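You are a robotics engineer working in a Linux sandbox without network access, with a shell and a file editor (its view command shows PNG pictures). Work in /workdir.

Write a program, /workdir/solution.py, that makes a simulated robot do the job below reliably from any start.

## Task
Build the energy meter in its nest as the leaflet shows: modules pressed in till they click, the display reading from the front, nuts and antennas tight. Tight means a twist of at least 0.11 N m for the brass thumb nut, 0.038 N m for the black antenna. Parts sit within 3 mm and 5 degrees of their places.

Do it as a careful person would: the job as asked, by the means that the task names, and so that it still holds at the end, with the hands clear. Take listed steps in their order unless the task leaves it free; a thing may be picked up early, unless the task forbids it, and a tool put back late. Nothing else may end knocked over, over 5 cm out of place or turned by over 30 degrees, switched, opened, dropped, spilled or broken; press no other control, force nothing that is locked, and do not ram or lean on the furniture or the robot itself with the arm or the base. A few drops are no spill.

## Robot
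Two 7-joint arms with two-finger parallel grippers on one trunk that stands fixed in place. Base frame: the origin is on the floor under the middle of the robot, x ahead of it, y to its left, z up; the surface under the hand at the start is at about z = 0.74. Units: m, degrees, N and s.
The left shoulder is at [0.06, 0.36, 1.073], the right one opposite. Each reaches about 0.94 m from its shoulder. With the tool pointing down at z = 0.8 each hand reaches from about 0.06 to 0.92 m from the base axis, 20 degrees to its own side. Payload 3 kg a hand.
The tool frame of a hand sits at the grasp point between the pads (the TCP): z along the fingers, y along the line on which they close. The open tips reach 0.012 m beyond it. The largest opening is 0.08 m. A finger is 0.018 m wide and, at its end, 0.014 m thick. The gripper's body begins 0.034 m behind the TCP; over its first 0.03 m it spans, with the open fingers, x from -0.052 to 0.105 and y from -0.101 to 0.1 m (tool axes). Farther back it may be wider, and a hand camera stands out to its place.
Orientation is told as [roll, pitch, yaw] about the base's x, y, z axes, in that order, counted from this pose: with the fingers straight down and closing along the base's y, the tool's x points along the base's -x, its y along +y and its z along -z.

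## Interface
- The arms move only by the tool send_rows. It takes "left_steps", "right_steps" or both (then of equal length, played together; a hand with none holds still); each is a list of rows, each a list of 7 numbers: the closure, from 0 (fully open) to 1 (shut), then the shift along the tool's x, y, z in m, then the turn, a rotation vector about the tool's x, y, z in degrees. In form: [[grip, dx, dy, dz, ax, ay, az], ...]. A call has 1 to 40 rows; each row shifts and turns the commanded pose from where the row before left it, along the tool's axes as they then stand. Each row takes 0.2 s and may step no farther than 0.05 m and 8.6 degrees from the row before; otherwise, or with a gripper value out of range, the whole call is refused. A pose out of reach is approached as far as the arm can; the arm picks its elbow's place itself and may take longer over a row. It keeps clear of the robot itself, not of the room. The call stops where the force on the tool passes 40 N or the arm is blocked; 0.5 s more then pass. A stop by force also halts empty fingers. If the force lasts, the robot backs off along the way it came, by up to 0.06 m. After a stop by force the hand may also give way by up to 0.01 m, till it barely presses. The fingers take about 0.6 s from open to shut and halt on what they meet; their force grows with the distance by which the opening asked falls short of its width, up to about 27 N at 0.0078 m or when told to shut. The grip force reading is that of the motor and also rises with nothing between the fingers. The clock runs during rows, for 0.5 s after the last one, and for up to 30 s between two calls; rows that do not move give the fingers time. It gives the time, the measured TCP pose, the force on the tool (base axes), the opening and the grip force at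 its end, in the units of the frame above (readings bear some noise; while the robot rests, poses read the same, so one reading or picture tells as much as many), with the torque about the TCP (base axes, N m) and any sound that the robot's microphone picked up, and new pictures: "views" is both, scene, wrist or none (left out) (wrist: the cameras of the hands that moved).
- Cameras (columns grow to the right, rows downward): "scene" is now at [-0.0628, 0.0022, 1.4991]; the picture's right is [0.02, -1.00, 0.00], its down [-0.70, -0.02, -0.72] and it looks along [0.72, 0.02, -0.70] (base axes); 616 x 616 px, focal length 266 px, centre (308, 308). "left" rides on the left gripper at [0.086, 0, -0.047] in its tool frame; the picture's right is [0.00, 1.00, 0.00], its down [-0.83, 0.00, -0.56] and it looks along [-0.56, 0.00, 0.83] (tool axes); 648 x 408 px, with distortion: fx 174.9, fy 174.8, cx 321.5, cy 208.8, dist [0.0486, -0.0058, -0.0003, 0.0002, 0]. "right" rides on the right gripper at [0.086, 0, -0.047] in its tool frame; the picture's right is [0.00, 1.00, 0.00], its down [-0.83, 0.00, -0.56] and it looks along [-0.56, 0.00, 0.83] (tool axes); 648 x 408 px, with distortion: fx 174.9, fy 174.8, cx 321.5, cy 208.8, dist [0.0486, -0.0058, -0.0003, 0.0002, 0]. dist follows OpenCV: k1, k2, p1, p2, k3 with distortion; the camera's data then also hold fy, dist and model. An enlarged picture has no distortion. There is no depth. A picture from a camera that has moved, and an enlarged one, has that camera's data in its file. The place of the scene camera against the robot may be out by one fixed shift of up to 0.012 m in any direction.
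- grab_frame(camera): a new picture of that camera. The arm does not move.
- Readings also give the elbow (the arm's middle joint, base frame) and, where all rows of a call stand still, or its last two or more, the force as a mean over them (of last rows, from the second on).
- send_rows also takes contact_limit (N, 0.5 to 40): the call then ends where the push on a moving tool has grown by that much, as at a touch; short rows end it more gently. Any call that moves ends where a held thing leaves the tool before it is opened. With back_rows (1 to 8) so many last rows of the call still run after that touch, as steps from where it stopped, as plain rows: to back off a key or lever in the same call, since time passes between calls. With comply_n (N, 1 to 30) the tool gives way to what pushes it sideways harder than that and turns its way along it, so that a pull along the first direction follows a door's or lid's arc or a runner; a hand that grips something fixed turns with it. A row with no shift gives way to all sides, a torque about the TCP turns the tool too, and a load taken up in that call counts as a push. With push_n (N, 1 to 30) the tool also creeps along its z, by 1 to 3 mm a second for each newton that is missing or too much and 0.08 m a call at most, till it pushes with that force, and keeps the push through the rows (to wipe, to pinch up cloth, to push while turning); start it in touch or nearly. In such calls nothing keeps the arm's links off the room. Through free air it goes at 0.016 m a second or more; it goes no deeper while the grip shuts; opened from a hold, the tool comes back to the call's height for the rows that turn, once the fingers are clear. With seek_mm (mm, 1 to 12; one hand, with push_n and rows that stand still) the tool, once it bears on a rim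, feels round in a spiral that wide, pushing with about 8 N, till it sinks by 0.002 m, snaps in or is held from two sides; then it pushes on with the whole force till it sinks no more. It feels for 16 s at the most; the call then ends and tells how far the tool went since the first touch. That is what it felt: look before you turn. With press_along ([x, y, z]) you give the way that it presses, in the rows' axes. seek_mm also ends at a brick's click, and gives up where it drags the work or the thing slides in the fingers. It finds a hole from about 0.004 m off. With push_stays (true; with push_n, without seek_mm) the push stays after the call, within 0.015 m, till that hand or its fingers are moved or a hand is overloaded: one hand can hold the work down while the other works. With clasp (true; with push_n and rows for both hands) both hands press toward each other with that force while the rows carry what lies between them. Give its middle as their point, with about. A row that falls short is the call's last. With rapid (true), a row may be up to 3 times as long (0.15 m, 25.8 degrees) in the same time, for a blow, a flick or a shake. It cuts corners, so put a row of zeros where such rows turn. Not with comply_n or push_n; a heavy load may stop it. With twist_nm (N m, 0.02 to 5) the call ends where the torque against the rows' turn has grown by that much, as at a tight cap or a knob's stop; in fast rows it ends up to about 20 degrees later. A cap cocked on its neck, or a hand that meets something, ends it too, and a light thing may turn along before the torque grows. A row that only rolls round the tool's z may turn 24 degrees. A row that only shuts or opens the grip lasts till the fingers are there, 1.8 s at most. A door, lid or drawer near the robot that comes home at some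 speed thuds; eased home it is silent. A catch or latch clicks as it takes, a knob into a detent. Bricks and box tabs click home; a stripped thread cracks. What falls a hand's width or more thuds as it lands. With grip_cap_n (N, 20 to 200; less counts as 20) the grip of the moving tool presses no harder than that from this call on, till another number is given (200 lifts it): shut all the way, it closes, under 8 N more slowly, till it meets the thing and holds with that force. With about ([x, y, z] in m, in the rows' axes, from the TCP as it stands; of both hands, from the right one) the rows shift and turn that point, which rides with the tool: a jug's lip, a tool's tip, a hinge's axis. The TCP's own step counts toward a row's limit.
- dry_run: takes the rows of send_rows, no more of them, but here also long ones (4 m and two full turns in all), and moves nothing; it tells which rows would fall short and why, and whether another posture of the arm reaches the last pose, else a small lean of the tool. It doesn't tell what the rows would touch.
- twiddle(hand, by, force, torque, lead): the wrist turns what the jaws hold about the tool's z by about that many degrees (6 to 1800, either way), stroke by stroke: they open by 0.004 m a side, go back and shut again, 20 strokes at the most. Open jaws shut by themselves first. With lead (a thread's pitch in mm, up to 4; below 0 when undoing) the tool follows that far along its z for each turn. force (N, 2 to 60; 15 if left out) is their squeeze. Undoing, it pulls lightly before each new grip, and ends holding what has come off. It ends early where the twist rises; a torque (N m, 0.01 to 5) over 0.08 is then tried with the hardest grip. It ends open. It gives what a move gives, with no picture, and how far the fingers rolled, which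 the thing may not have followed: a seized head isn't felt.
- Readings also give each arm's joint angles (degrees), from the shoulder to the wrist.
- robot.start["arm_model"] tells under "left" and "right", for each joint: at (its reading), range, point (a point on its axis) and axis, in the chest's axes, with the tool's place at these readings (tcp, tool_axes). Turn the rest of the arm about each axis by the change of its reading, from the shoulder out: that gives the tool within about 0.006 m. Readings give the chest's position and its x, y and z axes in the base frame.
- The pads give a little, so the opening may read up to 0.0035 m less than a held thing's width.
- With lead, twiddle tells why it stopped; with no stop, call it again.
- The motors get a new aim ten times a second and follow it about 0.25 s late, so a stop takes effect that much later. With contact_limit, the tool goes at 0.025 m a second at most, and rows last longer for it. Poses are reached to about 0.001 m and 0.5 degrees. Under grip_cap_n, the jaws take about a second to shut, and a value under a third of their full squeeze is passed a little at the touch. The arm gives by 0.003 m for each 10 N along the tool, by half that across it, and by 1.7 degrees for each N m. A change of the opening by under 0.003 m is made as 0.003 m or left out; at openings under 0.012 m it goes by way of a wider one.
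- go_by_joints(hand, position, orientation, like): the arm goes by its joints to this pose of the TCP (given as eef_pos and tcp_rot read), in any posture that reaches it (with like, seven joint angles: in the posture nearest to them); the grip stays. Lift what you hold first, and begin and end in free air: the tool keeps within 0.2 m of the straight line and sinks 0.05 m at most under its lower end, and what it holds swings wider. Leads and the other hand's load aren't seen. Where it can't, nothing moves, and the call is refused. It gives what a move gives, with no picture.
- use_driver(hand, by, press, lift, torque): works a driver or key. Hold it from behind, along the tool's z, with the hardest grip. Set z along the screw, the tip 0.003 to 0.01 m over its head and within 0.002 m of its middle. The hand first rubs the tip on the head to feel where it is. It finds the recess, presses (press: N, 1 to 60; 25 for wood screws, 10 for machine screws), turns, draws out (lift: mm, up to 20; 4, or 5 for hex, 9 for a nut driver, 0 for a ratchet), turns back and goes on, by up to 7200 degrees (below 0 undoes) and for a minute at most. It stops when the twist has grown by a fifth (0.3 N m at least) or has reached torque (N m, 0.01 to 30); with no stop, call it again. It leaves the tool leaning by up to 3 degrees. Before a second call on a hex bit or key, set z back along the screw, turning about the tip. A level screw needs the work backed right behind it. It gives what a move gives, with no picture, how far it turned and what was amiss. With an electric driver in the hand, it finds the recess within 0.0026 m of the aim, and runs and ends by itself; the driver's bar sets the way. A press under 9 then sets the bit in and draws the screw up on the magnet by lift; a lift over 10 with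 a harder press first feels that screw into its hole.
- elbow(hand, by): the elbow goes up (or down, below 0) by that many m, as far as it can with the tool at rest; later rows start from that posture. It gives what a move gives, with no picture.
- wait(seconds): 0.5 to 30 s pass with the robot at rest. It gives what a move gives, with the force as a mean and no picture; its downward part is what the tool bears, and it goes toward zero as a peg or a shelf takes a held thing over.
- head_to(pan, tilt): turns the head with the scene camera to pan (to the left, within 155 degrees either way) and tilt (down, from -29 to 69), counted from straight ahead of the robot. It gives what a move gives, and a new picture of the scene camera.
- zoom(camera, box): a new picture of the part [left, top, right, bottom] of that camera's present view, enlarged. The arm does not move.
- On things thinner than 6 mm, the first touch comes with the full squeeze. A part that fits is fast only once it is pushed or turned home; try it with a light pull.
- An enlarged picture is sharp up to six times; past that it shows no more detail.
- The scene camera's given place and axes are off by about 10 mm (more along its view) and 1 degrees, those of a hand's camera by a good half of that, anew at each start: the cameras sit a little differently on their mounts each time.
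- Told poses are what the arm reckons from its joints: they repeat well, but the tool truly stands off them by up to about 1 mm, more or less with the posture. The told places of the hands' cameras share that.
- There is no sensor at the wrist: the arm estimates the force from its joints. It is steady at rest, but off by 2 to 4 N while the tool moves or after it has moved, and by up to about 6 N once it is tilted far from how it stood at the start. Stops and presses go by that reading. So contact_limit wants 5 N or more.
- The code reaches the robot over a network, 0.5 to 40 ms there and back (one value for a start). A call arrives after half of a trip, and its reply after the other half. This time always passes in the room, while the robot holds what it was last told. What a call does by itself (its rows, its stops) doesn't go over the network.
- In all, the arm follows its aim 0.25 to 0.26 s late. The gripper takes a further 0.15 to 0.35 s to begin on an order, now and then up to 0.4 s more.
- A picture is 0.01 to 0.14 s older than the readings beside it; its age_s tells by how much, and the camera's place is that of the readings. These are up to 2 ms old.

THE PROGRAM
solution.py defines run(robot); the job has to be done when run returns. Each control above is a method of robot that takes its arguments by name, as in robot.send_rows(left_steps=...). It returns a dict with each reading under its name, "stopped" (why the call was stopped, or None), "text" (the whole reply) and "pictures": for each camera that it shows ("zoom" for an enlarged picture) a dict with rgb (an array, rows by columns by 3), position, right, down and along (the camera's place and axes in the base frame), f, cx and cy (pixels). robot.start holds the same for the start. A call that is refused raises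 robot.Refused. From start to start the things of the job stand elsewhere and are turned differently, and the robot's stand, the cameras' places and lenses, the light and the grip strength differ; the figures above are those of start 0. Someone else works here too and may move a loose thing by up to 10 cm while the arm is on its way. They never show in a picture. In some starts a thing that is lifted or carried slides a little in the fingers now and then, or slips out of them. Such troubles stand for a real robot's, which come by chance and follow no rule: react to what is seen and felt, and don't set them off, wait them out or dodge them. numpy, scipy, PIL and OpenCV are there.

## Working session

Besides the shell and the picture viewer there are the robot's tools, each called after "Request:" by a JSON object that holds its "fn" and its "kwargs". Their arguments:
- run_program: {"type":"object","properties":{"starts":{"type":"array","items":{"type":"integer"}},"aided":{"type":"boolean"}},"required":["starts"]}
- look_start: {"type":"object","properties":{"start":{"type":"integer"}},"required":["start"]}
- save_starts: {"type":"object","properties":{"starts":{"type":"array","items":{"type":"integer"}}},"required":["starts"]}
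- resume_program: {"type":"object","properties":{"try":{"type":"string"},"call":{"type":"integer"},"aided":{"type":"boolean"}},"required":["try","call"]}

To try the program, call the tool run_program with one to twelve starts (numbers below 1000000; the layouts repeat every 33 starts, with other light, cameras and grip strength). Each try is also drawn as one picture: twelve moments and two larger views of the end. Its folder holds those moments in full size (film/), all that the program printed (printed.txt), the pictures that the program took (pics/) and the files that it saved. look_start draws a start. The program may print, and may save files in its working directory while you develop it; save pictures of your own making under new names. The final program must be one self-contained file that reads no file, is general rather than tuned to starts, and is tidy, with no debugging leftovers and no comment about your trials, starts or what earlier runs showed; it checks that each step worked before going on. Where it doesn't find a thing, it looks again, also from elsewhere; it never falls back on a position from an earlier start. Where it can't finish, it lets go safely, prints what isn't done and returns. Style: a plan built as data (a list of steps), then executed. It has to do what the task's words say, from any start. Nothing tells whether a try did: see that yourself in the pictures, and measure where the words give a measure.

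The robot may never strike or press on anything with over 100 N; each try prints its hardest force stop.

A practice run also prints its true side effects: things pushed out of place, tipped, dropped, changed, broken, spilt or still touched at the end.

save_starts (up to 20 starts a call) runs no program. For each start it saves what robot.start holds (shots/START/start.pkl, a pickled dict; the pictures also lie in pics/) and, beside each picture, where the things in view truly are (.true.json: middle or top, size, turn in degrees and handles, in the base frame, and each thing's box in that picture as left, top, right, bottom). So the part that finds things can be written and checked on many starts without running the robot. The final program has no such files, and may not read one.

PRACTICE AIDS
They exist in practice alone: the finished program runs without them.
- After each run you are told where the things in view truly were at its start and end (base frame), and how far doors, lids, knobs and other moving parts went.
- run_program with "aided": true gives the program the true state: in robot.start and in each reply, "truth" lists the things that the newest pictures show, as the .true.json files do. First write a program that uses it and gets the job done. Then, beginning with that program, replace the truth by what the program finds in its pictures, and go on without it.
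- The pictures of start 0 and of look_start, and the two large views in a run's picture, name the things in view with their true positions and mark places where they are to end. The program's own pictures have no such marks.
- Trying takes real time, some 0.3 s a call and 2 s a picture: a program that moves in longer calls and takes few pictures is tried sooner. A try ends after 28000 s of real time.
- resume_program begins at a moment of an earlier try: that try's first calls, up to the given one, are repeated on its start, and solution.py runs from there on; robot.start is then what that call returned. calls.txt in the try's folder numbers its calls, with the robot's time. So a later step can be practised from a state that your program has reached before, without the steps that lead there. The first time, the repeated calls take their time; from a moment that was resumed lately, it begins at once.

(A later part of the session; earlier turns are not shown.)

View /tmp/last.png

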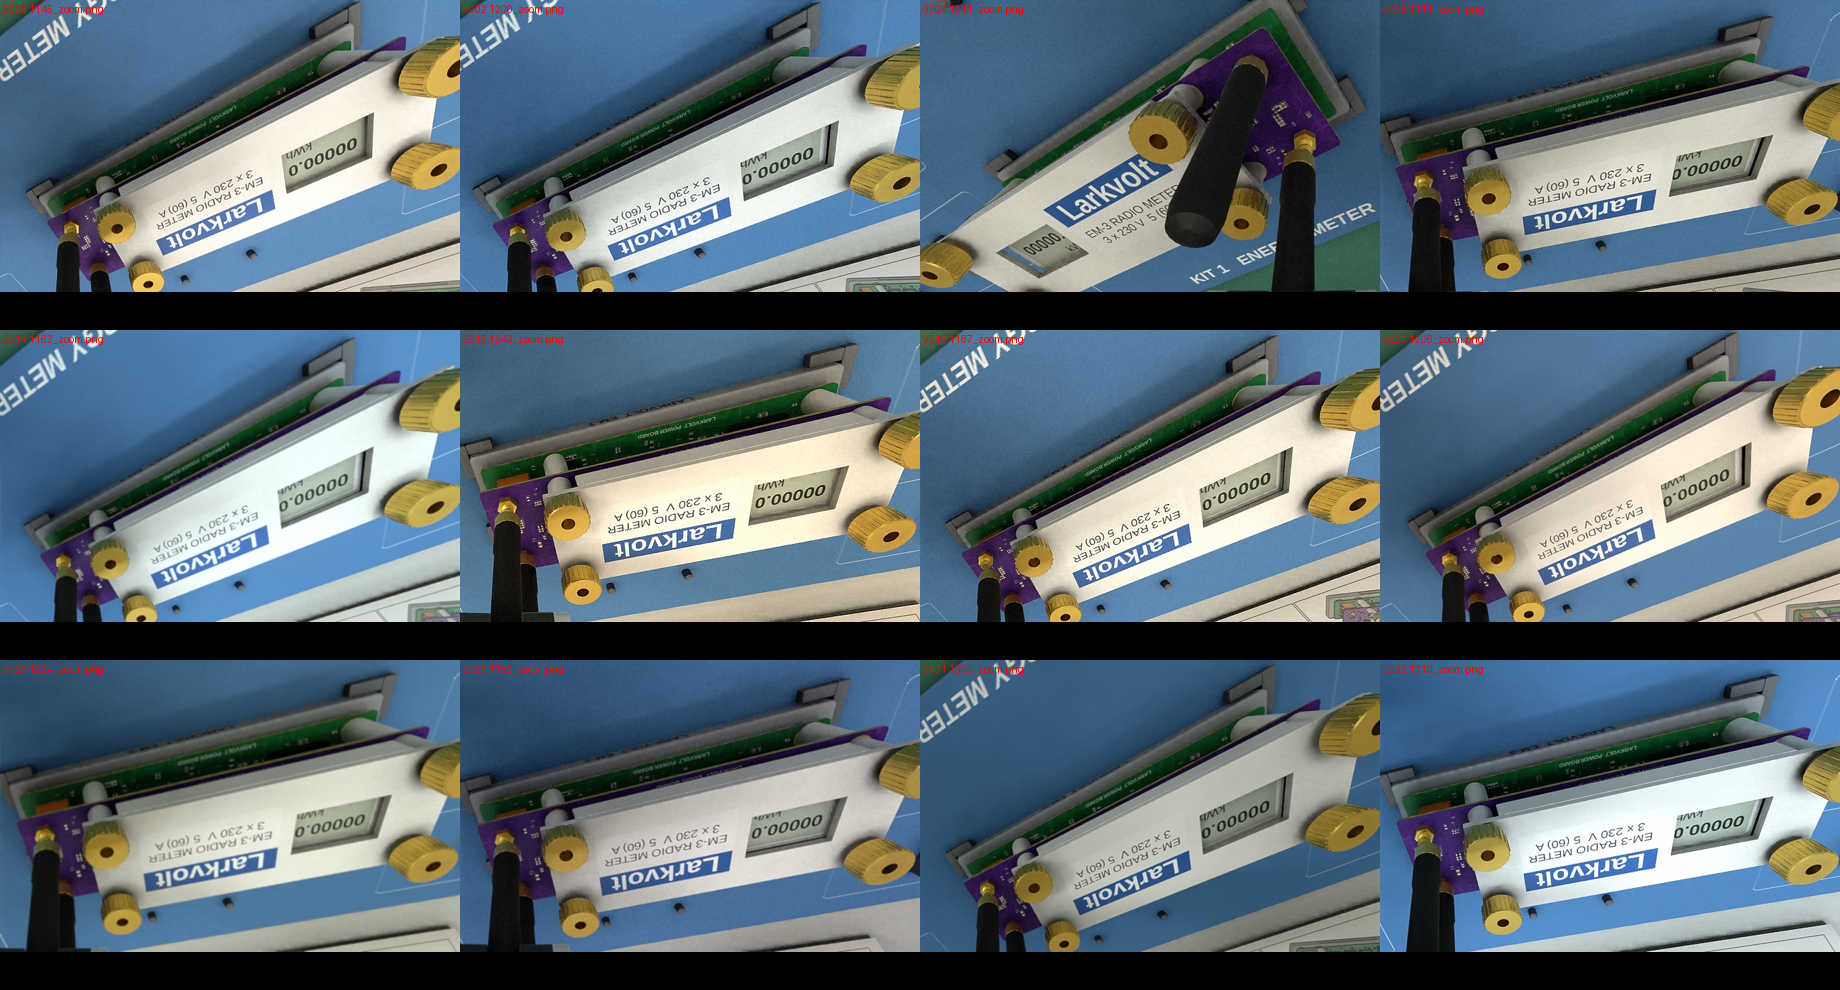

